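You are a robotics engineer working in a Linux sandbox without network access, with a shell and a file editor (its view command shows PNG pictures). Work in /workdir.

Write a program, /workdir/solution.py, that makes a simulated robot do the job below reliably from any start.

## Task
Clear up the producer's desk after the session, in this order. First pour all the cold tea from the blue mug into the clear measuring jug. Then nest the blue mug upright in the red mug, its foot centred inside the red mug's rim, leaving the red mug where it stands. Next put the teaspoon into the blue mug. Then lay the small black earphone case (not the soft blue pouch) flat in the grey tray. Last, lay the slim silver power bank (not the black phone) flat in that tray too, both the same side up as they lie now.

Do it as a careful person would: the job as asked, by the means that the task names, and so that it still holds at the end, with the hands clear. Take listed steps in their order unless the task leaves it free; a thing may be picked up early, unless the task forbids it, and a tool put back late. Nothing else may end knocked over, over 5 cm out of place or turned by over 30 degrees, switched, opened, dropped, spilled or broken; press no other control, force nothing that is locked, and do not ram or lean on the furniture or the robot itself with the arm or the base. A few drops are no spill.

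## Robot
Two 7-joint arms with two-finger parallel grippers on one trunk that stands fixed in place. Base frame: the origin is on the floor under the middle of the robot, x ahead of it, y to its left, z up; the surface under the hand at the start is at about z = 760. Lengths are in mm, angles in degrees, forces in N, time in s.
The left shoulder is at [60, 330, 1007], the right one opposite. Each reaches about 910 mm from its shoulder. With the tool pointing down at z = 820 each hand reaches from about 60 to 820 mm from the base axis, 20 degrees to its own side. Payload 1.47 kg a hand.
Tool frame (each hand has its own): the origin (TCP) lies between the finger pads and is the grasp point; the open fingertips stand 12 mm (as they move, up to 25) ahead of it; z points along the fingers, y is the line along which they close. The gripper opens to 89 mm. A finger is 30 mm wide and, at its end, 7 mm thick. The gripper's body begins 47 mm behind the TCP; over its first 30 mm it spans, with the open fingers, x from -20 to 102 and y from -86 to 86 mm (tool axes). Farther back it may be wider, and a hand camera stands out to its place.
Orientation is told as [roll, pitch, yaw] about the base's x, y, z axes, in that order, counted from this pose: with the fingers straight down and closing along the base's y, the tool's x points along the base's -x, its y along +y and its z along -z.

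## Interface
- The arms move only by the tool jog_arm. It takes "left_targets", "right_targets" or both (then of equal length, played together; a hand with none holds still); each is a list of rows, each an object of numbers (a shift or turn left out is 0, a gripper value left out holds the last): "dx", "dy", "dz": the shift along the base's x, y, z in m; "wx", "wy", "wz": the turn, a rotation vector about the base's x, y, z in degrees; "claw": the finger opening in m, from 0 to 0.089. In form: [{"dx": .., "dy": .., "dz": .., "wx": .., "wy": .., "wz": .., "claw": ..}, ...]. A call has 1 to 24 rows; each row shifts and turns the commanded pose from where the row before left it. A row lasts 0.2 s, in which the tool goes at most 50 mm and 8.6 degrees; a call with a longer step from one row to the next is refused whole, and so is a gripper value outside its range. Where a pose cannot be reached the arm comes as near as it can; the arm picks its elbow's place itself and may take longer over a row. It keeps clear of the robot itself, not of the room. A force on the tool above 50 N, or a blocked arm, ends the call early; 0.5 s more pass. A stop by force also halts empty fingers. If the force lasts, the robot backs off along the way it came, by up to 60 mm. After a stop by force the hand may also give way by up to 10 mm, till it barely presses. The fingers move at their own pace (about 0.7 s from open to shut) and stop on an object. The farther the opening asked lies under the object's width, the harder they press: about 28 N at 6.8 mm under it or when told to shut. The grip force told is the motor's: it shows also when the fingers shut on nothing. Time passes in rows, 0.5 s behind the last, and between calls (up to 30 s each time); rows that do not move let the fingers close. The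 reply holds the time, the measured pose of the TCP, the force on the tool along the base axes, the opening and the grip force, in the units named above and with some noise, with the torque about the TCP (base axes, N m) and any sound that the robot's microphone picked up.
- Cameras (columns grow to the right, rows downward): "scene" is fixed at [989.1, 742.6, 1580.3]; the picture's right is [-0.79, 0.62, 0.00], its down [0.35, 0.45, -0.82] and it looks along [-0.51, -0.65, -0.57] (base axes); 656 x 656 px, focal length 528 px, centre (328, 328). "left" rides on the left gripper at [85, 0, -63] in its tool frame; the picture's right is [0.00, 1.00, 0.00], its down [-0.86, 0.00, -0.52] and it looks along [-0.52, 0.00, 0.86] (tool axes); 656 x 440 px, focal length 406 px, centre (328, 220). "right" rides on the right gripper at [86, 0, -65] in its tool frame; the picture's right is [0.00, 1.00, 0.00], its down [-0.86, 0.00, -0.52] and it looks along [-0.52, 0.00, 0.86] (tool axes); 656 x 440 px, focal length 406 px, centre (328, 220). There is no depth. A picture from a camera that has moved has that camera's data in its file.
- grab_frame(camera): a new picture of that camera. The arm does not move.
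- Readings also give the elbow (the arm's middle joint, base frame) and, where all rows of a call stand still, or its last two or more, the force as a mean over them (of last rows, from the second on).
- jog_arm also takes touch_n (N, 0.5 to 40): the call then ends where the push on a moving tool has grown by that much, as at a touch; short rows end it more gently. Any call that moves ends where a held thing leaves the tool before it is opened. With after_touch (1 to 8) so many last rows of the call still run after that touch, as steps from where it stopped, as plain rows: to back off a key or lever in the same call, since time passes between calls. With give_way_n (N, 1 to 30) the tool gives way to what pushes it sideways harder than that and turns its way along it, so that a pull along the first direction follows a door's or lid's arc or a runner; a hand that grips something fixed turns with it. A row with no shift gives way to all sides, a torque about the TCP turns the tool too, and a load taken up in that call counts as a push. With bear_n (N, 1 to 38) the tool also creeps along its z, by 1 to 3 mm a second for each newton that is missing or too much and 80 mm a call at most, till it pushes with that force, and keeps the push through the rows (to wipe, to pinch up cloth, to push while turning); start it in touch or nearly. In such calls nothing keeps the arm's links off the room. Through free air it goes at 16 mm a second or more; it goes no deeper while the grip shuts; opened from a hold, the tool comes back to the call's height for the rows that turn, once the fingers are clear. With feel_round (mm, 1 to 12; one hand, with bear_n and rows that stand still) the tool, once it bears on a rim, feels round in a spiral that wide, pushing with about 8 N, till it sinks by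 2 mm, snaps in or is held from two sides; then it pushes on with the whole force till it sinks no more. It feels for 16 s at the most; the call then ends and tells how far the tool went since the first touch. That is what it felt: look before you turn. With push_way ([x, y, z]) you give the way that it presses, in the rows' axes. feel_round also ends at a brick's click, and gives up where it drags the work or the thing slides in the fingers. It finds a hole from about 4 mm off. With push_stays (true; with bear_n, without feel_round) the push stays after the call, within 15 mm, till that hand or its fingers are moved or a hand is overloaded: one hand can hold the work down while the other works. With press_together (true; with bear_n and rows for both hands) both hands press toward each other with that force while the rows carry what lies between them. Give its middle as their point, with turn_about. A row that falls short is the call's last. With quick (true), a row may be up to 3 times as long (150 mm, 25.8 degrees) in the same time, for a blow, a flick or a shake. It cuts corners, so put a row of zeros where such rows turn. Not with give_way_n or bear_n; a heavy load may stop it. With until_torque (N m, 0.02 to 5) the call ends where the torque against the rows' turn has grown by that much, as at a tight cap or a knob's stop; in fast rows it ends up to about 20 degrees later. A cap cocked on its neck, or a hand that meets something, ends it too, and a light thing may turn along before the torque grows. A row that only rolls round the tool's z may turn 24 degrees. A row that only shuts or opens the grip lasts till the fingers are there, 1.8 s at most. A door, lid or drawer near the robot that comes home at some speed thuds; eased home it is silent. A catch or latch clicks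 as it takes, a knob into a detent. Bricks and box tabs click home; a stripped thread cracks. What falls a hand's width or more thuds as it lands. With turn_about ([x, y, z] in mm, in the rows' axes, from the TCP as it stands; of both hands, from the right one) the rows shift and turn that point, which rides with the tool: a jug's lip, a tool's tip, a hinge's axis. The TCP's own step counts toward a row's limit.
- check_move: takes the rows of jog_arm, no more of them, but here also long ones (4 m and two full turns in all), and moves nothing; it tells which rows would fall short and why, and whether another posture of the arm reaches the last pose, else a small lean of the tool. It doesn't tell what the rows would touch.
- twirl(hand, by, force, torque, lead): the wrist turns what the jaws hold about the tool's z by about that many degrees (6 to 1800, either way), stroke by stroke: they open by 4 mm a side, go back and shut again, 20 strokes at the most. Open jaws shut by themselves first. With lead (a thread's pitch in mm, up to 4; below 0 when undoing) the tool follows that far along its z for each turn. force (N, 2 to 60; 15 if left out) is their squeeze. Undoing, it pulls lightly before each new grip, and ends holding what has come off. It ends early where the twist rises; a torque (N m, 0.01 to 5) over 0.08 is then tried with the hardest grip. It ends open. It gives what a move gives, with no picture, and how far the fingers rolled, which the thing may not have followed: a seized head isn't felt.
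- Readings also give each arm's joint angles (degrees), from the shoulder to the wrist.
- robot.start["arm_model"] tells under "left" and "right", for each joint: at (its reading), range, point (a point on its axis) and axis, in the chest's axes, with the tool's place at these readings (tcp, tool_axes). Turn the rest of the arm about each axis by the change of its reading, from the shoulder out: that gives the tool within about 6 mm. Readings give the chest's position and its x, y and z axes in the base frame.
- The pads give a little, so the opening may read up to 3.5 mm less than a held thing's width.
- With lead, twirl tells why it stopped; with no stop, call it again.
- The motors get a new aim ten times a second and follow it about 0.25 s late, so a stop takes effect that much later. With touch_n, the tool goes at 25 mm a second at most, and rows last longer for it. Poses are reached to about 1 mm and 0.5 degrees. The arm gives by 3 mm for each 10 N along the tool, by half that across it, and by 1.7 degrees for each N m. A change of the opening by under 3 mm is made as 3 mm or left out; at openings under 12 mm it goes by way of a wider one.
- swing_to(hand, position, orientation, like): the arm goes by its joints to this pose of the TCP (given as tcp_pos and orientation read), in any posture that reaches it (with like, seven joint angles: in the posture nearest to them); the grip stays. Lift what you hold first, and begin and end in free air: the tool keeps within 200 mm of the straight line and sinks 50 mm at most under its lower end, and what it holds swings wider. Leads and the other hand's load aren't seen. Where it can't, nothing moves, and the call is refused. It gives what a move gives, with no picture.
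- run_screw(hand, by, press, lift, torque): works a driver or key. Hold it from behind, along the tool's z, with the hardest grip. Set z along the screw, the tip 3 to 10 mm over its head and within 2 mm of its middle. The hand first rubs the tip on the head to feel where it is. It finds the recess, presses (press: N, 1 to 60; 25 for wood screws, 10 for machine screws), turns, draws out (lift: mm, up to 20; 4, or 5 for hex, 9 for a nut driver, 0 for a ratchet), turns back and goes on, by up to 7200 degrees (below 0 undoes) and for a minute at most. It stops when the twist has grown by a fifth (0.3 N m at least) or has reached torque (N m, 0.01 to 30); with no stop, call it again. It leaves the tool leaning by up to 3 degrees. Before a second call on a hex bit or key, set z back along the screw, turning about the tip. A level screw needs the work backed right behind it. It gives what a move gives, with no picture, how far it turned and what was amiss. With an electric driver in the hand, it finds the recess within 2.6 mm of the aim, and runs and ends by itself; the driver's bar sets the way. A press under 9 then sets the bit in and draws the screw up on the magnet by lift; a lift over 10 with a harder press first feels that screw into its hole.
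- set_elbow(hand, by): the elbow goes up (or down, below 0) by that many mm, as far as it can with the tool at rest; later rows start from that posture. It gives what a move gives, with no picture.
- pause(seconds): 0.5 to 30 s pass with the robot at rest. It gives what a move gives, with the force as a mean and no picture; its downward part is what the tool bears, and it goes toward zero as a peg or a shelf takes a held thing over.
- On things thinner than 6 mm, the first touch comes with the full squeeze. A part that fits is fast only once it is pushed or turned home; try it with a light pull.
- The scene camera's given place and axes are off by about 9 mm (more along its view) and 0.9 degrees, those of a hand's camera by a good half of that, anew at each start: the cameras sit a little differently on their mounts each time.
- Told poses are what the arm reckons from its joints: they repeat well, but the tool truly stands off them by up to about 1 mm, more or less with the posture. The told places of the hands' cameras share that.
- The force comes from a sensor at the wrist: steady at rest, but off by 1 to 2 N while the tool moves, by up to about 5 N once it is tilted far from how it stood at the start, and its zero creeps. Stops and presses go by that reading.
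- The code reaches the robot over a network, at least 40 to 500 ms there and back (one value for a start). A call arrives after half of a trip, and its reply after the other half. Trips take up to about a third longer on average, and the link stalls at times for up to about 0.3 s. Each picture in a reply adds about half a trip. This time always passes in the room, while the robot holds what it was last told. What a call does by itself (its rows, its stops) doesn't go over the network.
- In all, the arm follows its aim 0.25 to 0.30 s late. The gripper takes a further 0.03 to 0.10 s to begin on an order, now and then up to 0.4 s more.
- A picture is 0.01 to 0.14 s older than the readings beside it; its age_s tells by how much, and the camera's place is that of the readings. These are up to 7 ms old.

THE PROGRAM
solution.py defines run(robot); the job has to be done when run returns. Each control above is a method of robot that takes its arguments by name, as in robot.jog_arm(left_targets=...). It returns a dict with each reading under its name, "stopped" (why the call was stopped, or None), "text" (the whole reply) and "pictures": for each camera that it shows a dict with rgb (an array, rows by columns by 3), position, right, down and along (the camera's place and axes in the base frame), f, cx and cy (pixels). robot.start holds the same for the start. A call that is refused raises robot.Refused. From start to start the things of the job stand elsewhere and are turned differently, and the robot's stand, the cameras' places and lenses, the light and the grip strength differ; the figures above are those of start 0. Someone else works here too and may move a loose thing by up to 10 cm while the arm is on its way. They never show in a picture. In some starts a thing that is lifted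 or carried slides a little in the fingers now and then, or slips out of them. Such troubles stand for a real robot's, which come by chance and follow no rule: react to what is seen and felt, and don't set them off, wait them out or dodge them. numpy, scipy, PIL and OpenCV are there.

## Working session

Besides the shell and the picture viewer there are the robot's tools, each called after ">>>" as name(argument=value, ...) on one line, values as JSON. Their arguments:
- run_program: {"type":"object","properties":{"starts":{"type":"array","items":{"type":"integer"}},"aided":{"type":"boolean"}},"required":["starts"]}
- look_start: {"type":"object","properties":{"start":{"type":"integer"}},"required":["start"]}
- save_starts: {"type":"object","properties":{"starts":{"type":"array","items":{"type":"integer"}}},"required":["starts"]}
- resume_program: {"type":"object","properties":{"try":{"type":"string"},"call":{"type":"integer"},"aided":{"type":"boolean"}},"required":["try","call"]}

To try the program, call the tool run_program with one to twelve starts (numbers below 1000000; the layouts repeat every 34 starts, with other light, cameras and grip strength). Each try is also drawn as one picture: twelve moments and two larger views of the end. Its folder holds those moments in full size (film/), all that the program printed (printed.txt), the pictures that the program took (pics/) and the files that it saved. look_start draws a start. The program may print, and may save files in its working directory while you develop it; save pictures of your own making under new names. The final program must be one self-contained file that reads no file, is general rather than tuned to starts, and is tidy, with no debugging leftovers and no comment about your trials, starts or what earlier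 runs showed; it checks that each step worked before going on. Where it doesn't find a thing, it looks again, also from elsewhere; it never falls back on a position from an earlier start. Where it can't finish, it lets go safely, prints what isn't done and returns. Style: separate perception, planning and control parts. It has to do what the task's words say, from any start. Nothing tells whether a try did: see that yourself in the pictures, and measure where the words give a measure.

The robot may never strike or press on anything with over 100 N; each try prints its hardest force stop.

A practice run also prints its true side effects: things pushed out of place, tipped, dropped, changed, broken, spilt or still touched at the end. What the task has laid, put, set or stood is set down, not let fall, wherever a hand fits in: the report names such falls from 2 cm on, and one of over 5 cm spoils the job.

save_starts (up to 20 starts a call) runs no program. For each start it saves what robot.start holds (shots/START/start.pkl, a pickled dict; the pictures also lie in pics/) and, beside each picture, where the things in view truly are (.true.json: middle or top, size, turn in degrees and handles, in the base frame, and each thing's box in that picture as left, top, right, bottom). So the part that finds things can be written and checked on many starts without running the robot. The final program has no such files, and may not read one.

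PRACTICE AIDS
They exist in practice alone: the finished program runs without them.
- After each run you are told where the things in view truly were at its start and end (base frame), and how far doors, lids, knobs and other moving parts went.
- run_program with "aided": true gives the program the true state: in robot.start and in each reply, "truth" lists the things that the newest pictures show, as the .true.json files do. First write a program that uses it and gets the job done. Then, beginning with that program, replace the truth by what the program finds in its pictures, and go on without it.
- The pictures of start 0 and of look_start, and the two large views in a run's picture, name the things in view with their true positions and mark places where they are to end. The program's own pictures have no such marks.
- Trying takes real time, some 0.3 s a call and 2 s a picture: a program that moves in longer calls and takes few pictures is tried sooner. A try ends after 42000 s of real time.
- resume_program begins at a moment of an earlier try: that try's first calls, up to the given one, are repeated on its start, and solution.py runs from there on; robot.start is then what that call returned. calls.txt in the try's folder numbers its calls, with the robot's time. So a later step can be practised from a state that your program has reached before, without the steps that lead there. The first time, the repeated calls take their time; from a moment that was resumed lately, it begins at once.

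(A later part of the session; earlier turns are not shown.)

```bash
cd /workdir && cat src/p4_planning.py
```

```text
# ======================================================================================
# Planning
# ======================================================================================

SHOULDERS = {"left": np.array([60.0, 330.0, 1007.0]), "right": np.array([60.0, -330.0, 1007.0])}
CAMERA_PLACE = np.array([86.0, 0.0, -65.0])
CAMERA_TILT = 31.3
WRIST_BACK, WRIST_OFFSET, UPPER_ARM, FOREARM = 247.0, 76.0, 298.0, 351.0
LONGEST_STRETCH = 642.0
TRAVEL_MARGIN = 25.0
CEILING = DESK + 265.0          # all the things lie well below this
STEEPEST_CLIMB = 4.0
STRAY = 100.0                   # how far a loose thing may have been moved unseen
APPROACH_OPENING = {BLUE: FULL_OPENING, SPOON: 34.0, CASE: 82.0, BANK: 72.0}
RELEASE_OPENING = {BLUE: FULL_OPENING, SPOON: 22.0, CASE: 77.0, BANK: 62.0}
LIFT = {BLUE: 30.0, SPOON: 26.0, CASE: 45.0, BANK: 30.0}
SPOON_TIPS = 1.2                # the fingertips' height over the desk as they take the spoon
POUR_ANGLES = np.arange(0.0, 116.0, 5.0)
POUR_HEIGHTS = ([0, 30, 45, 60, 75, 100, 115], [115, 94, 65, 46, 36, 34, 50])   # of the lip over the jug, by angle
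RETURN_HEIGHTS = ([0, 50, 100, 115], [130, 112, 55, 50])                        # with room for a mug that has swung


@dataclass
class Option:
    """One way to do a step: the hand's poses in their order, and what it costs."""
    cost: float
    poses: list
    side: str = None
    grip: Grip = None


def cheapest(options):
    return sorted((option for option in options if np.isfinite(option.cost)), key=lambda option: option.cost)


def radial(side, pose):
    return azimuth(place_of(pose) - SHOULDERS[side])


def twist_of(side, hand):
    """How far the wrist is turned from having the camera outward."""
    return wrap(side_of(hand) - radial(side, hand))


def stretch(side, hand):
    """The distance from the shoulder to the wrist joint."""
    line = apply(hand, -WRIST_BACK * UP) - SHOULDERS[side]
    axial = line @ hand[:3, 2]
    return np.hypot(axial, np.sqrt(line @ line - axial ** 2) - WRIST_OFFSET)


def forearm_balls(side, hand):
    """Balls along the forearm, for a raised elbow."""
    wrist = apply(hand, -WRIST_BACK * UP)
    line = SHOULDERS[side] - wrist
    length = np.linalg.norm(line)
    span = np.clip(length - WRIST_OFFSET / 2, 100.0, UPPER_ARM + FOREARM)
    along = (span ** 2 + FOREARM ** 2 - UPPER_ARM ** 2) / (2 * span)
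    elbow = wrist + line * along / span + 0.5 * np.sqrt(max(FOREARM ** 2 - along ** 2, 0.0)) * UP
    return np.column_stack([np.linspace(wrist, elbow, 6)[1:], np.full(5, 55.0)])


def clearance(world, side, poses, balls, skip=(), spread=lambda thing: 0.0):
    """The least distance of the arm, at any of the poses, from the things of the world, each widened by its spread."""
    cloud = np.vstack([part for pose in poses for part in (moved_balls(pose, balls), forearm_balls(side, pose))])
    gaps = [(prism.distance(apply(inverse(pose), cloud[:, :3]), spread(thing)) - cloud[:, 3]).min()
            for thing, pose in world.items() if thing not in skip for prism in thing.prisms]
    return min(gaps, default=np.inf)


def crowding(gap):
    return (max(20 - gap, 0) / 6) ** 2


def strain(world, side, poses, balls, skip=()):
    """A cost for poses that are far, cramped, twisted or close to other things; infinite if they cannot be."""
    stretches = [stretch(side, pose) for pose in poses]
    if max(stretches) > LONGEST_STRETCH:
        return np.inf
    gap = clearance(world, side, poses, balls, skip)
    if gap < 1.0:
        return np.inf
    return ((max(max(stretches) - 540, 0) / 45) ** 2 + (max(260 - min(stretches), 0) / 45) ** 2
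            + crowding(gap) + (abs(twist_of(side, poses[0])) / 130) ** 4)


# ---------------------------------------------------------------- places to look from

OUTLOOK_HEIGHT = 520.0
FIRST_OUTLOOKS = {"left": ((440, 380, 0), (380, 540, 0), (590, 40, 0), (520, 120, 60), (520, 60, -60)),  # x, y, twist
                  "right": ((570, -350, 0), (700, -400, 0), (600, -130, 50), (540, -300, -55))}
MORE_OUTLOOKS = (("right", 600, -130), ("right", 440, -170), ("right", 680, -480), ("right", 400, -480),
                 ("left", 610, 30), ("left", 450, 200), ("left", 380, 540), ("left", 600, 520))


def aimed(hand, target, height, pitch=0.0):
    """The hand shifted so that its camera, `height` above the target, sees it `pitch` above the picture's middle."""
    ray = (hand @ turn((pitch - CAMERA_TILT) * Y))[:3, 2]
    camera = target + ray * height / ray[2]
    return shift(camera - apply(hand, CAMERA_PLACE)) @ hand


def view_from_above(side, target, height, twist=0.0, pitch=0.0):
    """A hand pose that looks down at the target, as steeply as the reach allows."""
    for tilt in np.arange(CAMERA_TILT, 70, 6):
        hand = aimed(hand_pose(target, azimuth(target - SHOULDERS[side]) + twist, tilt), target, height, pitch)
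        if stretch(side, hand) < LONGEST_STRETCH - 25:
            break
    return hand


def outlook(side, x, y, twist):
    return view_from_above(side, np.array([x, y, DESK]), OUTLOOK_HEIGHT, twist)


def looking_side(place):
    return "left" if place[1] > 40 else "right"


def outlooks_for(place):
    """Sides and hand poses that overlook the whole desk, those nearest to a place first."""
    spots = [(side, x, y, twist) for twist in (0, 60, -60) for side, x, y in MORE_OUTLOOKS]
    spots.sort(key=lambda spot: np.linalg.norm(place[:2] - spot[1:3]) + 5 * abs(spot[3]))
    return [(spot[0], outlook(*spot)) for spot in spots]


def viewpoint(hand, target, pose):
    """Where a hand, about to work at `hand`, sees its target past what it holds."""
    top = top_of(target, pose)
    if target is TRAY:
        ends = top + np.outer([-0.5, 0.5], TRAY.body.length * pose[:3, 0])
        return aimed(hand, ends[np.argmax(ends @ heading(side_of(hand)))], 180, 21)
    return aimed(hand, top, 300, 16) if target is JUG else aimed(hand, top, 250, 18)


def within_reach(side, hand, spare=15.0):
    """The pose, drawn toward the shoulder as far as it takes to reach it."""
    while stretch(side, hand) > LONGEST_STRETCH - spare and level_distance(hand, shift(SHOULDERS[side])) > 100:
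        hand = shift(-3 * heading(radial(side, hand))) @ hand
    return hand


def in_free_air(world, side, hand, balls):
    """The pose, drawn in and raised as far as it takes to be in easy reach and well clear of the things."""
    hand = within_reach(side, hand)
    while clearance(world, side, [hand], balls, spread=lambda thing: 15.0) < TRAVEL_MARGIN:
        hand = within_reach(side, raised(hand, 10))
    return hand


# ---------------------------------------------------------------- ways through the air

def sweep(side, start, end, twist):
    """Poses from start to end that turn the wrist, now at `twist`, the way that keeps it within its range."""
    spin = twist_of(side, end) - twist + wrap(radial(side, end) - radial(side, start))
    unspun = stepped(end, np.zeros(3), -spin * UP)
    shares = np.linspace(0, 1, int(abs(spin) // 75) + 2)
    return [stepped(blend(start, unspun, share), np.zeros(3), share * spin * UP) for share in shares]


def itinerary(side, start, twist, poses):
    """A few poses that stand for the whole way from start through the poses, for a check of the reach."""
    way = []
    for pose in poses:
        spin = np.linalg.norm(step_between(start, pose)[1])
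        if spin > 25 or np.linalg.norm(step_between(start, pose)[0]) > 30 and spin < 1 or pose is poses[-1]:
            way += sweep(side, start, pose, twist)[1:]
            start, twist = pose, twist_of(side, pose)
    return way


def at_level(side, pose, level):
    return within_reach(side, raised(pose, level - pose[2, 3]), spare=0.0)


def clear_level(world, side, pose, balls, lowest, spread):
    """The least height, from `lowest` on, above which a hand over this pose clears the desk and the things."""
    cloud = moved_balls(pose, balls)
    hang = pose[2, 3] - (cloud[:, 2] - cloud[:, 3]).min()
    lowest = max(lowest, DESK + TRAVEL_MARGIN + hang)
    for level in np.arange(lowest, CEILING + hang, 12.0)[::-1]:
        if clearance(world, side, [at_level(side, pose, level)], balls, spread=spread) < TRAVEL_MARGIN:
            return level + 12.0
    return lowest


def climb(world, side, start, level, balls):
    """The way from a pose up to a level; it swerves where the straight one would come close to something."""
    rises = np.linspace(0, level - start[2, 3], int(abs(level - start[2, 3]) // 15) + 2)[1:]
    options = []
    for swerve in (np.zeros(3), *heading(np.arange(0, 360, 45))):
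        poses = [at_level(side, shift(min(rise, 60) * swerve) @ start, start[2, 3] + rise) for rise in rises]
        poses.append(at_level(side, start, level))
        options.append(Option(crowding(clearance(world, side, poses, balls)) + 3 * swerve.any(), poses))
        if options[0].cost < 3:
            break
    return cheapest(options)[0]


def route(world, side, start, end, balls, twist, loaded, unsure):
    """The legs of a way up, over the things and down. It passes over the unsure ones wherever they may have gone,
    and keeps a load low as long as it can."""
    way = sweep(side, start, end, twist)
    count = int(np.linalg.norm(place_of(end) - place_of(start)) / (len(way) - 1) // 25) + 4
    way = [blend(a, b, share) for a, b in zip(way, way[1:]) for share in np.arange(count) / count] + [end]
    levels = np.array([clear_level(world, side, pose, balls, min(start[2, 3], end[2, 3]),
                                   lambda thing: STRAY if thing in unsure else 10.0) for pose in way])
    if loaded:
        run = np.linspace(0, level_distance(start, end), len(way))
        levels = np.max(levels - STEEPEST_CLIMB * np.abs(run - run[:, None]), axis=1)
        levels = np.minimum(np.maximum.accumulate(levels), np.maximum.accumulate(levels[::-1])[::-1])
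    else:
        levels = np.maximum(levels.max(), [pose[2, 3] for pose in way])
    levels[[0, -1]] = np.maximum(levels[[0, -1]], [start[2, 3], end[2, 3]])
    return (climb(world, side, start, levels[0], balls).poses,
            [at_level(side, pose, level) for pose, level in zip(way[1:], levels[1:])],
            climb(world, side, end, levels[-1], balls).poses[-2::-1] + [end])


# ---------------------------------------------------------------- grasps, in the thing's frame

def resting_hand(x, side, tilt, roll, opening, tips):
    """A grasp whose lowest finger corner lies `tips` above the support, with the pads over x."""
    hand = hand_pose(np.zeros(3), side, tilt, roll)
    tip = fingertip(opening)
    corners = apply(hand, [[a, b * opening / 2, tip] for a, b in product((-15, 15), (-1, 1))])
    return shift([x - corners[:, 0].mean(), -corners[:, 1].mean(), tips - corners[:, 2].min()]) @ hand


def grasps(thing):
    """Pairs of a cost and a hand pose."""
    if thing is BLUE:       # with the pads well below the rim, near its weight, the mug does not swing as it is tipped
        for tilt, handle in product((40, 50), (-52, -42, -32, 32, 42, 52, 148, 164, 180, 196, 212)):
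            place = (thing.height - 30) * UP - (tilt - 22) / 2 * heading(-handle)
            yield (tilt - 40) / 10, hand_pose(place, -handle, tilt)
    elif thing is SPOON:
        for side, (x, lean), roll in product((180, 0), ((-18, 15), (-42, 0)), (0, -9, 9)):     # leaning toward the bowl
            yield (1.5 * (side == 0) + (15 - lean) + abs(roll),
                   resting_hand(x, side, -lean if side else lean, roll, thing.grip_width, SPOON_TIPS))
    else:
        tips = 7.0 if thing is CASE else 2.5
        for x, side, tilt, roll in product((0, -16, 16), (0, 180), (0, 8, 15, 22, 30, 45), (0, -3, 3, -6, 6)):
            yield ((x / 8) ** 2 + (tilt / 30) ** 2 + (roll / 3) ** 2,
                   resting_hand(x, side, tilt, roll, thing.grip_width, tips))


def hover_height(thing):
    """How far above its grasp the hand stands when the fingers are clear of the thing."""
    return 66.0 if thing is BLUE else thing.height + 22.0


def pickups(world, sides, thing, destinations):
    """Grasps of a thing, judged together with the best that `destinations` offers for them."""
    options = []
    for side, (cost, local) in product(sides, grasps(thing)):
        hand = world[thing] @ local
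        poses = [raised(hand, hover_height(thing) + 20), hand]
        cost += strain(world, side, poses, hand_balls(APPROACH_OPENING[thing]), skip=[thing])
        options.append(Option(cost, poses, side, Grip(thing, inverse(local))))
    rest = {other: pose for other, pose in world.items() if other is not thing}
    options = cheapest(options)[:10]
    for option in options:
        lifted = raised(option.poses[-1], LIFT[thing])
        option.cost += climb(rest, option.side, lifted, CEILING, option.grip.balls()).cost
        for destination in destinations:
            onward = cheapest(destination(rest, option.side, option.grip))
            option.cost += onward[0].cost if onward else np.inf
            option.poses = option.poses + (onward[0].poses if onward else [])
    return cheapest(options)


# ---------------------------------------------------------------- destinations of a held thing

def upright_hand(grip, place, side):
    """The hand that holds its thing upright at a place, with the camera toward the azimuth `side`."""
    return grip.hand_for(standing(place, side - side_of(grip.hand_for(np.eye(4)))))


def pour_poses(jug, grip, way, lip, lift, heights):
    """Hand poses that tip the mug toward the azimuth `way`, about the lip that lies `lip` round from the camera."""
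    to_lip = heading(way) * BLUE.body.width / 2 + BLUE.height * UP
    upright = upright_hand(grip, -to_lip, way - lip)
    spot = top_of(JUG, jug) - 15 * heading(way)
    return [shift(spot + (np.interp(angle, *heights) + lift) * UP) @ turn(angle * heading(way + 90)) @ upright
            for angle in POUR_ANGLES]


def pours(world, side, grip):
    """Pours across the arm's line, with the hand leaning outward, so that the wrist stays in front of the jug."""
    jug, balls = world[JUG], grip.balls()
    handle = -side_of(grip.hand_for(np.eye(4)))
    farthest = np.linalg.norm((place_of(jug) - SHOULDERS[side])[:2]) + 85
    for lip, swerve, lift in product((-48, 48), (0, -15, 15, 30), (0, 15)):
        if abs(wrap(handle - lip)) < 70:
            continue
        way = radial(side, jug) + np.sign(lip) * (90 + swerve)
        poses = pour_poses(jug, grip, way, lip, lift, POUR_HEIGHTS)
        poses += pour_poses(jug, grip, way, lip, 0, RETURN_HEIGHTS)[-2::-1]
        cloud = np.vstack([moved_balls(pose, balls) for pose in poses[::4]])
        beyond = (np.linalg.norm(cloud[:, :2] - SHOULDERS[side][:2], axis=1) + cloud[:, 3]).max() - farthest
        cost = strain(world, side, poses[::2] + poses[-1:], balls) + (max(beyond, 0) / 10) ** 2
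        yield Option(cost + (swerve / 30) ** 2 + lift / 5, poses)


def nestings(world, side, grip):
    """The mug on the red one's rim, with its handle away from the things that are still to be taken."""
    seat = top_of(RED, world[RED]) - NEST_DEPTH * UP
    for twist in (0, -25, 25, -50, 50, -80, 80):
        hand = upright_hand(grip, seat, radial(side, world[RED]) + twist)
        poses = [raised(hand, 22), hand]
        handle = apply(hand @ grip.offset, 70 * X)
        room = min(thing.body.distance(apply(inverse(world[thing]), handle) * [1, 1, 0])
                   for thing in (SPOON, CASE, BANK))
        cost = strain(world, side, poses, grip.balls(FULL_OPENING), skip=[RED])
        yield Option(cost + (twist / 60) ** 2 + (max(80 - room, 0) / 25) ** 2, poses)


def spoon_drops(world, side, grip):
    """The spoon bowl down on the mug's floor, its handle leaning away from the hand."""
    floor = apply(world[BLUE], MUG_FLOOR * UP)
    for lean, twist in product((20, 12), range(90, 271, 20)):
        toward_hand = radial(side, world[BLUE]) + twist
        tip = floor + heading(toward_hand) * lean * 0.55
        hand = grip.hand_for(standing(tip, toward_hand) @ turn((90 - lean) * Y) @ shift([-70, 0, -8]))
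        poses = [raised(hand, BLUE.height + 15), raised(hand, 50), hand]
        cost = strain(world, side, poses, hand_balls(RELEASE_OPENING[SPOON]))
        yield Option(cost + ((twist - 180) / 90) ** 2, poses)


def tray_slots(world, side, grip):
    """The thing lengthwise at either end of the tray."""
    tray, thing = world[TRAY], grip.thing
    end = (TRAY.body.length - thing.body.length) / 2 - TRAY.body.wall - 16
    for along, yaw in product((-end, end, -end + 10, end - 10), (0, 180)):
        hand = grip.hand_for(tray @ standing([along, 0, TRAY_FLOOR], yaw))
        poses = [raised(hand, TRAY.height + 25), hand]
        yield Option(strain(world, side, poses, grip.balls(RELEASE_OPENING[thing])), poses)
```

```bash
cd /workdir && cat src/p5_control.py src/p6_job.py
```

```text
# ======================================================================================
# Control
# ======================================================================================

MOST_ROWS = 24
STAGE_TURN = 55.0
FINGERS_DOWN = np.diag([-1.0, 1.0, -1.0])


class Setback(Exception):
    """Something did not go as planned; a new attempt may mend it."""


class Slip(Setback):
    """A held thing has left the fingers at a pose."""

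    def __init__(self, thing, pose):
        super().__init__(f"the {thing.name} left the fingers")
        self.thing, self.pose = thing, pose


@dataclass(frozen=True)
class Pace:
    """The longest shift and turn of a row, and the number of rows over which a move gathers speed."""
    move: float
    spin: float
    ramp: int


BRISK = Pace(45.0, 8.0, 2)
CARRYING = Pace(32.0, 6.5, 3)
GENTLE = Pace(22.0, 5.0, 4)
POURING = Pace(8.0, 2.0, 2)


def squeeze(thing):
    """The opening to ask for a firm but bounded hold."""
    return max(thing.grip_width - 12, 0.0)


def row_between(start, end):
    move, spin = step_between(start, end)
    return dict(zip(("dx", "dy", "dz", "wx", "wy", "wz"), map(float, [*move / 1000, *spin])))


def eased_shares(length, ramp):
    """Shares of a way, `length` rows long at full pace, that start and end slowly."""
    count = 1
    while (speeds := np.minimum(np.minimum(np.arange(count), np.arange(count)[::-1]) + 1, ramp) / ramp).sum() < length:
        count += 1
    return np.cumsum(speeds) / speeds.sum()


def calls_along(poses, pace):
    """The way through the poses, as lists of rows that each fit into one call."""
    steps = [step_between(a, b) for a, b in zip(poses, poses[1:])]
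    lengths = [max(np.linalg.norm(move) / pace.move, np.linalg.norm(spin) / pace.spin, 1e-6) for move, spin in steps]
    marks = np.concatenate([[0], np.cumsum(lengths)])
    count = int(marks[-1] // (MOST_ROWS - pace.ramp)) + 1
    last = poses[0]
    for call in range(count):
        rows = []
        for share in eased_shares(marks[-1] / count, pace.ramp):
            where = np.interp((call + share) * marks[-1] / count, marks, np.arange(len(poses)))
            index = min(int(where), len(poses) - 2)
            pose = blend(poses[index], poses[index + 1], where - index)
            rows.append(row_between(last, pose))
            last = pose
        yield rows


class Arm:
    """One arm with its hand and camera."""

    def __init__(self, robot, side):
        self.robot, self.side, self.readings = robot, side, robot.start
        self.sign = 1 if side == "left" else -1
        self.mount = None           # the camera's true pose in its told frame
        self.grip = None

    def read(self, name):
        return np.array(self.readings[f"{self.side}_{name}"], float)

    @property
    def pose(self):
        pose = shift(self.read("tcp_pos"))
        pose[:3, :3] = Rotation.from_euler("xyz", self.read("orientation"), degrees=True).as_matrix() @ FINGERS_DOWN
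        return pose

    @property
    def opening(self):
        return float(self.read("finger_gap"))

    @property
    def twist(self):
        """The wrist's twist, counted on past half a turn where the joints have gone that far."""
        joints = self.read("joint angles")
        wound = self.sign * (joints[6] + joints[4] * np.cos(np.radians(joints[5])))
        twist = twist_of(self.side, self.pose)
        return twist if abs(twist) < 120 else wound + wrap(twist - wound)

    @property
    def balls(self):
        return self.grip.balls() if self.grip else hand_balls(self.opening)

    def holds(self, thing):
        """Whether the fingers, told to squeeze a thing, are kept apart."""
        return self.opening > squeeze(thing) + 1.2 and self.read("finger_force") > 10

    def _note(self, readings):
        """Takes in a reply; returns why its call was stopped, if it was."""
        self.readings, stopped = readings, readings["stopped"]
        if self.grip and ("left the tool" in (stopped or "") or not self.holds(self.grip.thing)):
            grip, self.grip = self.grip, None
            raise Slip(grip.thing, self.pose @ grip.offset)
        return stopped

    def _call(self, control, **arguments):
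        try:
            return self._note(control(**arguments))
        except self.robot.Refused as refusal:
            raise Setback(f"a move was refused: {refusal}") from refusal

    def _jog(self, rows, **options):
        return self._call(self.robot.jog_arm, **{f"{self.side}_targets": rows}, **options)

    def move(self, *poses, pace=BRISK):
        """Goes through the poses in free air."""
        for rows in calls_along([self.pose, *poses], pace):
            if stopped := self._jog(rows):
                raise Setback(stopped)
        move, spin = step_between(self.pose, poses[-1])
        if np.linalg.norm(move) > 8 or np.linalg.norm(spin) > 4:
            raise Setback(f"the {self.side} hand fell short")

    def cruise(self, poses, pace):
        """Goes a long way in stages, and brings the elbow back up after those in which it has rolled aside."""
        stage = []
        for pose in poses:
            stage.append(pose)
            if pose is poses[-1] or np.linalg.norm(step_between(self.pose, pose)[1]) > STAGE_TURN:
                self.move(*stage, pace=pace)
                stage = []
                if abs(self.read("joint angles")[2]) > 30:
                    self._call(self.robot.set_elbow, hand=self.side, by=200)

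    def align(self, pose):
        """Goes to a nearby pose, and takes up what the arm falls short by."""
        for _ in range(2):
            if np.linalg.norm(place_of(pose) - place_of(self.pose)) > 0.7:
                self.move(pose, pace=Pace(10.0, 2.0, 2))

    def feel(self, pose, step, force=3.0):
        """Goes straight toward a pose in rows of `step`; tells whether the hand touched something on the way."""
        for rows in calls_along([self.pose, pose], Pace(step, 1.0, 1)):
            if self._jog(rows, touch_n=force):
                return True
        return False

    def probe(self, pose, span=8.0):
        """Comes down on something that lies within `span` of the pose's height; returns the push met there."""
        if self.pose[2, 3] < pose[2, 3] + span:
            self.move(raised(self.pose, pose[2, 3] + span - self.pose[2, 3]), pace=GENTLE)
        self.align(raised(pose, span))
        self.rest()
        free = self.read("mean force")
        if not self.feel(raised(pose, -span), 0.8, force=2.5):
            raise Setback("nothing was felt where a support should be")
        self.rest()
        return self.read("mean force") - free

    def rest(self, seconds=0.5):
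        self._call(self.robot.pause, seconds=seconds)

    def open(self, opening):
        self.grip = None
        self._jog([{"claw": opening / 1000}])

    def close_on(self, grip):
        """Takes hold; tells whether the thing is between the pads."""
        self._jog([{"claw": squeeze(grip.thing) / 1000}])
        self.rest()
        if self.holds(grip.thing) and abs(self.opening - grip.thing.grip_width) < 4.5:
            self.grip = grip
        return self.grip is not None

    def reaches(self, poses):
        """Whether the arm, from where it stands, can go through the poses."""
        poses = [self.pose, *poses]
        rows = [row_between(a, b) for a, b in zip(poses, poses[1:])]
        try:
            return "fall short" not in self.robot.check_move(**{f"{self.side}_targets": rows[:MOST_ROWS]})["text"]
        except self.robot.Refused:
            return False

    def is_contorted(self):
        joints = self.read("joint angles")
        return abs(joints[2]) > 35 or abs(joints[4]) > 60

    def swing(self, pose):
        """Goes by the joints to a pose in free air, with the elbow up; tells whether it could."""
        orientation = Rotation.from_matrix(pose[:3, :3] @ FINGERS_DOWN).as_euler("xyz", degrees=True)
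        like = [-self.sign * radial(self.side, pose), -20, 0, 110, 0, 60, self.sign * twist_of(self.side, pose)]
        try:
            return not self._note(self.robot.swing_to(hand=self.side, position=place_of(pose).tolist(),
                                                      orientation=orientation.tolist(), like=list(map(float, like))))
        except self.robot.Refused:
            return False

    def look(self):
        self.rest()
        picture = self.robot.grab_frame(camera=self.side)["pictures"][self.side]
        return View(picture, self.mount, self.pose, self.opening, self.grip)


# ======================================================================================
# The job
# ======================================================================================

ATTEMPTS = 6
UNMOVED = 15.0                  # a thing seen within this of where it was expected has not been moved
UPRIGHT = 2.2                   # the most that the mug may lean as it is let go
SUNK = 0.6 * NEST_DEPTH         # the mug's foot is inside the rim when it stands this much lower than on it
SIDE_PUSH = 0.5                 # N
SWUNG = 15.0                    # a mug that leans this far in the fingers is set down and taken anew
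SHALLOW = 16.0                  # and so is one whose rim has slid down to within this of the pads' middle
SURE = 0.5                      # the merit of a sighting that needs no second look


class Workplace:
    """The two arms, what is known about the desk, and the moves that all steps of the job share."""

    def __init__(self, robot):
        self.arms = {side: Arm(robot, side) for side in SHOULDERS}
        self.parks = {side: outlook(side, *spots[0]) for side, spots in FIRST_OUTLOOKS.items()}
        self.world = {}             # where each thing was last seen
        self.homes = {}             # where each thing was first taken from
        self.covered = set()        # things that cannot be seen for another that stands on them
        self.fallen = set()         # things that are to be set down anew, wherever they have landed
        self.tea_left = True
        self.has_poured = False
        self.setbacks = 0           # in the present step
        self.random = np.random.default_rng(0)

    # ------------------------------------------------------------ moving about

    def surroundings(self, arm):
        return {thing: pose for thing, pose in self.world.items() if not (arm.grip and thing is arm.grip.thing)}

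    def pace(self, arm):
        if arm.grip is None:
            return BRISK
        return GENTLE if arm.grip.thing is BLUE and self.tea_left else CARRYING

    def travel(self, arm, pose, unsure=THINGS):
        """Takes the hand to a pose, over the things on the way."""
        self.park_others(arm)
        self.follow_route(arm, pose, unsure)

    def follow_route(self, arm, pose, unsure):
        if same_pose(arm.pose, pose):
            return
        things = self.surroundings(arm)
        for leg in route(things, arm.side, arm.pose, pose, arm.balls, arm.twist, bool(arm.grip), unsure):
            if not same_pose(arm.pose, leg[-1]):
                arm.cruise(leg, self.pace(arm))

    def park(self, arm):
        park = self.parks[arm.side]
        if not same_pose(arm.pose, park):
            self.follow_route(arm, park, THINGS)
            if arm.is_contorted():
                arm.swing(park)

    def park_others(self, arm):
        for other in self.arms.values():
            if other is not arm:
                self.park(other)

    def choose(self, options, arm=None):
        """The cheapest option that the arm can follow; after setbacks, others get their chance."""
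        ranked = sorted(cheapest(options), key=lambda option: option.cost + self.setbacks * self.random.uniform(0, 2))
        for option in ranked[:10]:
            mover = arm or self.arms[option.side]
            self.park_others(mover)
            if mover.reaches(itinerary(mover.side, mover.pose, mover.twist, option.poses)):
                return option
        raise Setback("no way is in reach")

    def plan_for(self, arm, planner):
        return self.choose(planner(self.surroundings(arm), arm.side, arm.grip), arm)

    # ------------------------------------------------------------ keeping track of things

    def look(self, arm):
        """Takes a picture, and notes how a held mug now sits between the pads."""
        view = arm.look()
        if arm.grip and arm.grip.thing is BLUE and (mug := held_mug(view)) is not None:
            arm.grip = Grip(BLUE, inverse(view.hand) @ mug)
            view = replace(view, grip=arm.grip)
        return view

    def look_from(self, arm, pose, unsure=THINGS):
        self.travel(arm, in_free_air(self.surroundings(arm), arm.side, pose, arm.balls), unsure)
        return self.look(arm)

    def views_of(self, thing, height, twists, arm=None, pitch=0.0):
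        """Views from above the place of a thing, each taken only when it is asked for."""
        for twist in twists:
            top = top_of(thing, self.world[thing])
            looker = arm or self.arms[looking_side(top)]
            yield self.look_from(looker, view_from_above(looker.side, top, height, twist, pitch))

    def sight(self, view, thing):
        """Notes where a view shows a thing; returns how far that is from where it was, or None."""
        before = self.world[thing]
        if found := find(view, thing, before):
            self.world[thing] = found.pose
            return displacement(thing, before, found.pose)
        return None

    def is_in_place(self, view, thing):
        moved = self.sight(view, thing)
        if moved is None:
            raise Setback(f"the {thing.name} is not where it was expected")
        return moved < UNMOVED

    def take_stock(self, views):
        for thing in THINGS:
            if (found := best_of(find(view, thing, None) for view in views)) and found.merit > SURE:
                self.world[thing] = found.pose

    def locate(self, thing):
        """Finds a thing near its last place, or else anywhere on the desk."""
        if thing in self.world:
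            twists = np.roll((0, 60, -60), -self.setbacks)
            for view in self.views_of(thing, 380, twists):
                if self.sight(view, thing) is not None:
                    return self.note_bystanders(view, thing)
        for side, pose in outlooks_for(place_of(self.world.get(thing, self.parks["right"]))):
            if (found := find(self.look_from(self.arms[side], pose), thing, None)) and found.merit > SURE:
                self.world[thing] = found.pose
                return
        raise Setback(f"the {thing.name} is not to be seen")

    def note_bystanders(self, view, thing):
        for other, before in self.world.items():
            if other is not thing and other not in self.covered:
                if (found := find(view, other, before)) and found.merit > SURE:
                    self.world[other] = found.pose

    def approach(self, arm, target, planner):
        """Carries the held thing to a sight of its target, following that if it has moved; returns the plan."""
        searches = [np.zeros(3), 70 * UP, *(90 * (1.5 * UP + heading(angle)) for angle in (180, 0, 90, 270))]
        misses = 0
        for _ in range(len(searches) + 3):
            plan = self.plan_for(arm, planner)
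            spot = shift(searches[misses]) @ viewpoint(plan.poses[0], target, self.world[target])
            moved = self.sight(self.look_from(arm, spot, unsure=[target]), target)
            if moved is not None and moved < UNMOVED:
                return self.plan_for(arm, planner)
            misses = misses + 1 if moved is None else 0
            if misses == len(searches):
                break
        raise Setback(f"the {target.name} is not to be seen")

    # ------------------------------------------------------------ taking and putting down

    def hover_over(self, thing, destinations):
        """Brings an open hand just above a thing, following that if it is moved; returns the plan."""
        height = hover_height(thing)
        for _ in range(3):
            plan = self.choose(pickups(self.world, SHOULDERS, thing, destinations))
            arm = self.arms[plan.side]
            arm.open(APPROACH_OPENING[thing])
            above = raised(plan.grip.hand_for(self.world[thing]), height + 60)
            if self.is_in_place(self.look_from(arm, above), thing):
                self.travel(arm, raised(plan.grip.hand_for(self.world[thing]), height), unsure=())
                if self.is_in_place(self.look(arm), thing):
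                    return plan
        raise Setback(f"the {thing.name} does not stay in its place")

    def take(self, thing, *destinations):
        """Lifts a thing, with a grasp that suits what is to be done with it; returns the arm that holds it."""
        for arm in self.arms.values():
            if arm.grip and arm.grip.thing is thing:
                return arm
        self.locate(thing)
        plan = self.hover_over(thing, destinations)
        arm, place = self.arms[plan.side], self.world[thing]
        grasp = plan.grip.hand_for(place)
        arm.align(raised(grasp, hover_height(thing)))
        touched = arm.feel(raised(grasp, 6 if thing is SPOON else 0), 4.0)
        if touched and arm.pose[2, 3] > grasp[2, 3] + min(thing.height / 5, 6):
            raise Setback(f"the fingers met something above the {thing.name}")
        if thing is SPOON:
            arm.feel(raised(grasp, -6), 1.0)
            arm.move(raised(arm.pose, SPOON_TIPS))
        if not arm.close_on(Grip(thing, inverse(raised(grasp, arm.pose[2, 3] - grasp[2, 3])) @ place)):
            raise Setback(f"the fingers missed the {thing.name}")
        self.homes.setdefault(thing, place)
        arm.move(raised(arm.pose, LIFT[thing]), pace=self.pace(arm))
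        return arm

    def lower(self, arm, pose, slack=18.0):
        """Lets the held thing down until it touches, which has to be within `slack` above the pose."""
        arm.align(raised(pose, min(arm.pose[2, 3] - pose[2, 3], 60)))
        touched = arm.feel(raised(pose, 10), 4.0) or arm.feel(raised(pose, -12), 1.2)
        if not touched or arm.pose[2, 3] > pose[2, 3] + slack:
            raise Setback(f"the {arm.grip.thing.name} did not come to rest as expected")

    def let_go(self, arm):
        thing = arm.grip.thing
        self.world[thing] = arm.pose @ arm.grip.offset
        arm.open(RELEASE_OPENING[thing])
        arm.move(raised(arm.pose, hover_height(thing) + 10), pace=GENTLE)

    def put_back(self, arm):
        thing = arm.grip.thing
        if thing is BLUE:
            self.look(arm)
        pose = arm.grip.hand_for(self.homes[thing])
        self.travel(arm, raised(pose, 45), unsure=())
        self.lower(arm, pose, slack=45.0)
        self.let_go(arm)

    def note_setback(self, setback):
        print(f"Setback: {setback}")
        if isinstance(setback, Slip):
            self.world[setback.thing] = standing([*place_of(setback.pose)[:2], DESK], yaw_of(setback.pose))
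            if setback.pose[2, 3] > DESK + TRAY.height:
                self.fallen.add(setback.thing)

    def clear_hand(self, arm):
        if arm.pose[2, 3] < DESK + 300:
            if arm.grip is None:
                arm.open(min(max(arm.opening, 30) + 12, FULL_OPENING))
            arm.move(within_reach(arm.side, raised(arm.pose, 70)), pace=GENTLE)
        if arm.grip:
            self.put_back(arm)
        self.park(arm)

    def recover(self):
        """Leaves both hands empty and parked."""
        for arm in sorted(self.arms.values(), key=lambda arm: arm.pose[2, 3]):
            for _ in range(3):
                try:
                    self.clear_hand(arm)
                    break
                except Setback as setback:
                    self.note_setback(setback)

    def attempt(self, step):
        """Does a step, anew after each setback; tells whether it got done."""
        for self.setbacks in range(ATTEMPTS):
            try:
                step()
                return True
            except Setback as setback:
                self.note_setback(setback)
                self.recover()
        return False
```

```bash
cd /workdir && cat src/p7_steps.py; cat dev/t1.py; cat dev/ed.py; cat dev/build.py
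```

```text
class Job(Workplace):
    """The steps of the job. Each one ends with a check, and raises a Setback unless it has worked."""

    # ------------------------------------------------------------ finding the things

    def prepare(self):
        views = {}
        for side, arm in self.arms.items():
            if not arm.swing(self.parks[side]):
                self.park(arm)
        for side, arm in self.arms.items():
            views[side] = [self.look_from(arm, outlook(side, x, y, twist + 15 * self.setbacks))
                           for x, y, twist in FIRST_OUTLOOKS[side]]
            self.calibrate(arm, views[side])
        self.take_stock(views["left"] + views["right"])
        for thing in THINGS:
            if thing not in self.world:
                self.locate(thing)
        for side, thing in (("left", TRAY), ("right", BLUE)):
            views[side] += self.views_of(thing, 210, (75, 0, -75), self.arms[side])
            if not self.calibrate(self.arms[side], views[side]):
                raise Setback(f"the views of the {side} camera do not agree")
        self.take_stock(views["left"] + views["right"])

    @staticmethod
    def calibrate(arm, views):
        """Works out where the arm's camera sits, and corrects its views; tells whether it could."""
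        mount = calibrated_mount(views)
        if mount is not None:
            arm.mount = mount
            views[:] = [replace(view, mount=mount) for view in views]
        return mount is not None

    # ------------------------------------------------------------ the tea and the mugs

    def check_hold(self, arm):
        """Makes sure that the mug sits well between the pads; returns the view that shows it."""
        view = self.look(arm)
        mug = view.hand @ arm.grip.offset
        if lean_of(mug) > SWUNG:
            raise Setback("the blue mug has swung in the fingers")
        if top_of(BLUE, mug)[2] < view.hand[2, 3] + SHALLOW:
            raise Setback("the blue mug has slid in the fingers")
        return view

    def pour(self, arm):
        flowing, steepest = np.searchsorted(POUR_ANGLES, 30), len(POUR_ANGLES)
        for _ in range(3):
            self.travel(arm, self.approach(arm, JUG, pours).poses[0], unsure=())
            if (self.sight(self.check_hold(arm), JUG) or 0.0) > UNMOVED:
                continue
            poses = self.plan_for(arm, pours).poses
            self.travel(arm, poses[0], unsure=())
            arm.move(*poses[1:flowing + 1], pace=Pace(12.0, 3.0, 3))
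            arm.move(*poses[flowing + 1:steepest], pace=POURING)
            arm.rest(3.0)
            arm.move(*poses[steepest:], pace=GENTLE)
            self.has_poured = True
            self.note_tea(self.check_hold(arm))
            if not self.tea_left:
                return
        raise Setback("there is still tea in the blue mug")

    def note_tea(self, view):
        self.tea_left = not self.has_poured or has_tea(view, view.hand @ view.grip.offset)

    def seat(self, arm, side):
        """Feels for the place where the mug's foot sinks into the rim; tells whether it is upright there."""
        seat = upright_hand(arm.grip, top_of(RED, self.world[RED]) - NEST_DEPTH * UP, side)
        arm.probe(shift(8 * heading(side + 90)) @ seat)
        on_rim = arm.pose[2, 3]
        ring = [radius * heading(side + angle) for radius in (3.0, 5.5) for angle in range(0, 360, 60)]
        for offset in [np.zeros(3), *ring]:
            push = arm.probe(shift(offset) @ seat)
            for _ in range(3):      # a foot that lies against one side of the rim is pushed toward the middle
                if arm.pose[2, 3] > on_rim - SUNK or np.linalg.norm(push[:2]) < SIDE_PUSH:
                    break
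                offset = offset + heading(azimuth(push))
                push = arm.probe(shift(offset) @ seat)
            self.look(arm)
            if lean_of(arm.pose @ arm.grip.offset) > UPRIGHT:
                return False
            if arm.pose[2, 3] < on_rim - SUNK:
                return True
        return False

    def nest(self, arm):
        for _ in range(3):
            plan = self.approach(arm, RED, nestings)
            self.travel(arm, plan.poses[0], unsure=())
            self.look(arm)
            if self.seat(arm, side_of(plan.poses[0])):
                return self.let_go(arm)
            arm.move(raised(arm.pose, 25), pace=GENTLE)
        raise Setback("the blue mug's foot does not sink into the red mug")

    def is_nested(self, views):
        for view in views:
            if (mug := nested_mug(view, self.world[RED], yaw_of(self.world[BLUE]))) is not None:
                return lean_of(mug) < 1.5 * UPRIGHT and level_distance(mug, self.world[RED]) < 8
        return False

    def move_mug(self):
        arm = self.take(BLUE, *([pours, nestings] if self.tea_left else [nestings]))
        view = self.check_hold(arm)
        if self.tea_left:
            self.note_tea(view)
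        if self.tea_left:
            self.pour(arm)
        self.nest(arm)
        if not self.is_nested(self.views_of(BLUE, 190, (0, 60, -60), arm)):
            raise Setback("the blue mug does not stand upright in the red one")
        self.covered.add(RED)

    # ------------------------------------------------------------ the teaspoon

    def spoon_is_in_mug(self, arm=None):
        for view in self.views_of(BLUE, 240, (0, 60, -60), arm, pitch=8):
            if self.sight(view, BLUE) is not None and (spoon := spoon_in_mug(view, self.world[BLUE])) is not None:
                self.world[SPOON] = spoon
                self.covered.add(SPOON)
                return True
        return False

    def stow_spoon(self):
        if self.setbacks:
            if level_distance(self.world[SPOON], self.world[BLUE]) < 100 and self.spoon_is_in_mug():
                return
            self.locate(BLUE)
        arm = self.take(SPOON, spoon_drops)
        above, halfway, inside_mug = self.plan_for(arm, spoon_drops).poses
        self.travel(arm, above, unsure=())
        if arm.feel(halfway, 4.0):
            raise Setback("the teaspoon met the rim")
        self.lower(arm, inside_mug)
        self.world[SPOON] = arm.pose @ arm.grip.offset
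        arm.open(RELEASE_OPENING[SPOON])
        arm.move(arm.pose @ shift(-50 * UP), pace=GENTLE)
        if not self.spoon_is_in_mug(arm):
            raise Setback("the teaspoon is not to be seen in the blue mug")

    # ------------------------------------------------------------ the case and the power bank

    def lie_in_tray(self, things, arm=None):
        """Whether the things are seen lying flat on the tray's floor."""
        missing = list(things)
        for view in self.views_of(TRAY, 260, (0, 60, -60), arm):
            if self.sight(view, TRAY) is not None:
                missing = [thing for thing in missing if self.sight(view, thing) is None
                           or not is_in_tray(thing, self.world[thing], self.world[TRAY])]
            if not missing:
                return True
        return False

    def stow(self, thing):
        if thing in self.fallen:
            self.fallen.remove(thing)
        elif self.setbacks and level_distance(self.world[thing], self.world[TRAY]) < 150 and self.lie_in_tray([thing]):
            return
        arm = self.take(thing, tray_slots)
        plan = self.approach(arm, TRAY, tray_slots)
        self.travel(arm, plan.poses[0], unsure=())
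        self.lower(arm, plan.poses[-1])
        self.let_go(arm)
        if not self.lie_in_tray([thing], arm):
            raise Setback(f"the {thing.name} does not lie flat in the tray")

    # ------------------------------------------------------------ the end

    def inspect(self):
        if not self.lie_in_tray([CASE, BANK]):
            raise Setback("the earphone case and the power bank do not both lie in the tray")
        if not self.spoon_is_in_mug():
            raise Setback("the teaspoon is not to be seen in the nested mugs")
        self.recover()


def run(robot):
    job = Job(robot)
    steps = [("finding the things", job.prepare),
             ("pouring the tea and nesting the mugs", job.move_mug),
             ("putting the teaspoon into the blue mug", job.stow_spoon),
             ("laying the earphone case in the tray", lambda: job.stow(CASE)),
             ("laying the power bank in the tray", lambda: job.stow(BANK)),
             ("seeing that all still holds", job.inspect)]
    for index, (_, step) in enumerate(steps):
        if not job.attempt(step):
            print("Not done: " + "; ".join(name for name, _ in steps[index:]))
            return
    print("The desk is cleared.")
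exec(open('/workdir/dev/pv2.py').read())
e=[e for e in load('023_start42') if e['name']=='grab_frame'][-1]; W=world_of(e)
print({t.name[-6:]:(*np.round(place_of(p)[:2]).astype(int).tolist(),round(yaw_of(p))) for t,p in W.items()})
pickle.dump({t.name:p for t,p in W.items()},open('dev/w42.pkl','wb'))
rest={t:p for t,p in W.items() if t is not SPOON}
for (c,l),key in zip(grasps(SPOON),product((180, 0), (15, 0), (0, -9, 9))):
    h=W[SPOON]@l; g=clearance(rest,'right',[h,raised(h,56)],hand_balls(34)); d=cheapest(spoon_drops(rest,'right',Grip(SPOON,inverse(l))))
    print(key,round(g),round(twist_of('right',h)),round(stretch('right',h)),round(d[0].cost,1) if d else None)
print([round(o.cost,1) for o in pickups(W,SHOULDERS,SPOON,[spoon_drops])])
print([(e['n'],e['r']['text'][:200]) for e in load('023_start42') if e['name']=='check_move' and e['n']>157][:4])
import glob
def sub(part, old, new, count=1):
    path=glob.glob(f'/workdir/src/{part}*.py')[0]; s=open(path).read(); assert old in s,(path,old); open(path,'w').write(s.replace(old,new,count))
def between(part, a, b, new):
    path=glob.glob(f'/workdir/src/{part}*.py')[0]; s=open(path).read(); i=s.index(a); j=s.index(b,i) if b else len(s); open(path,'w').write(s[:i]+new+s[j:])
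import sys,glob
s=''.join(open(p).read() for p in sorted(glob.glob('/workdir/src/p*.py')))
if sys.argv[1]!='final': s+=open('/workdir/dev/harness.py').read()
open('/workdir/solution.py','w').write(s); compile(s,'solution.py','exec'); print(len(s.splitlines()),'lines')
```

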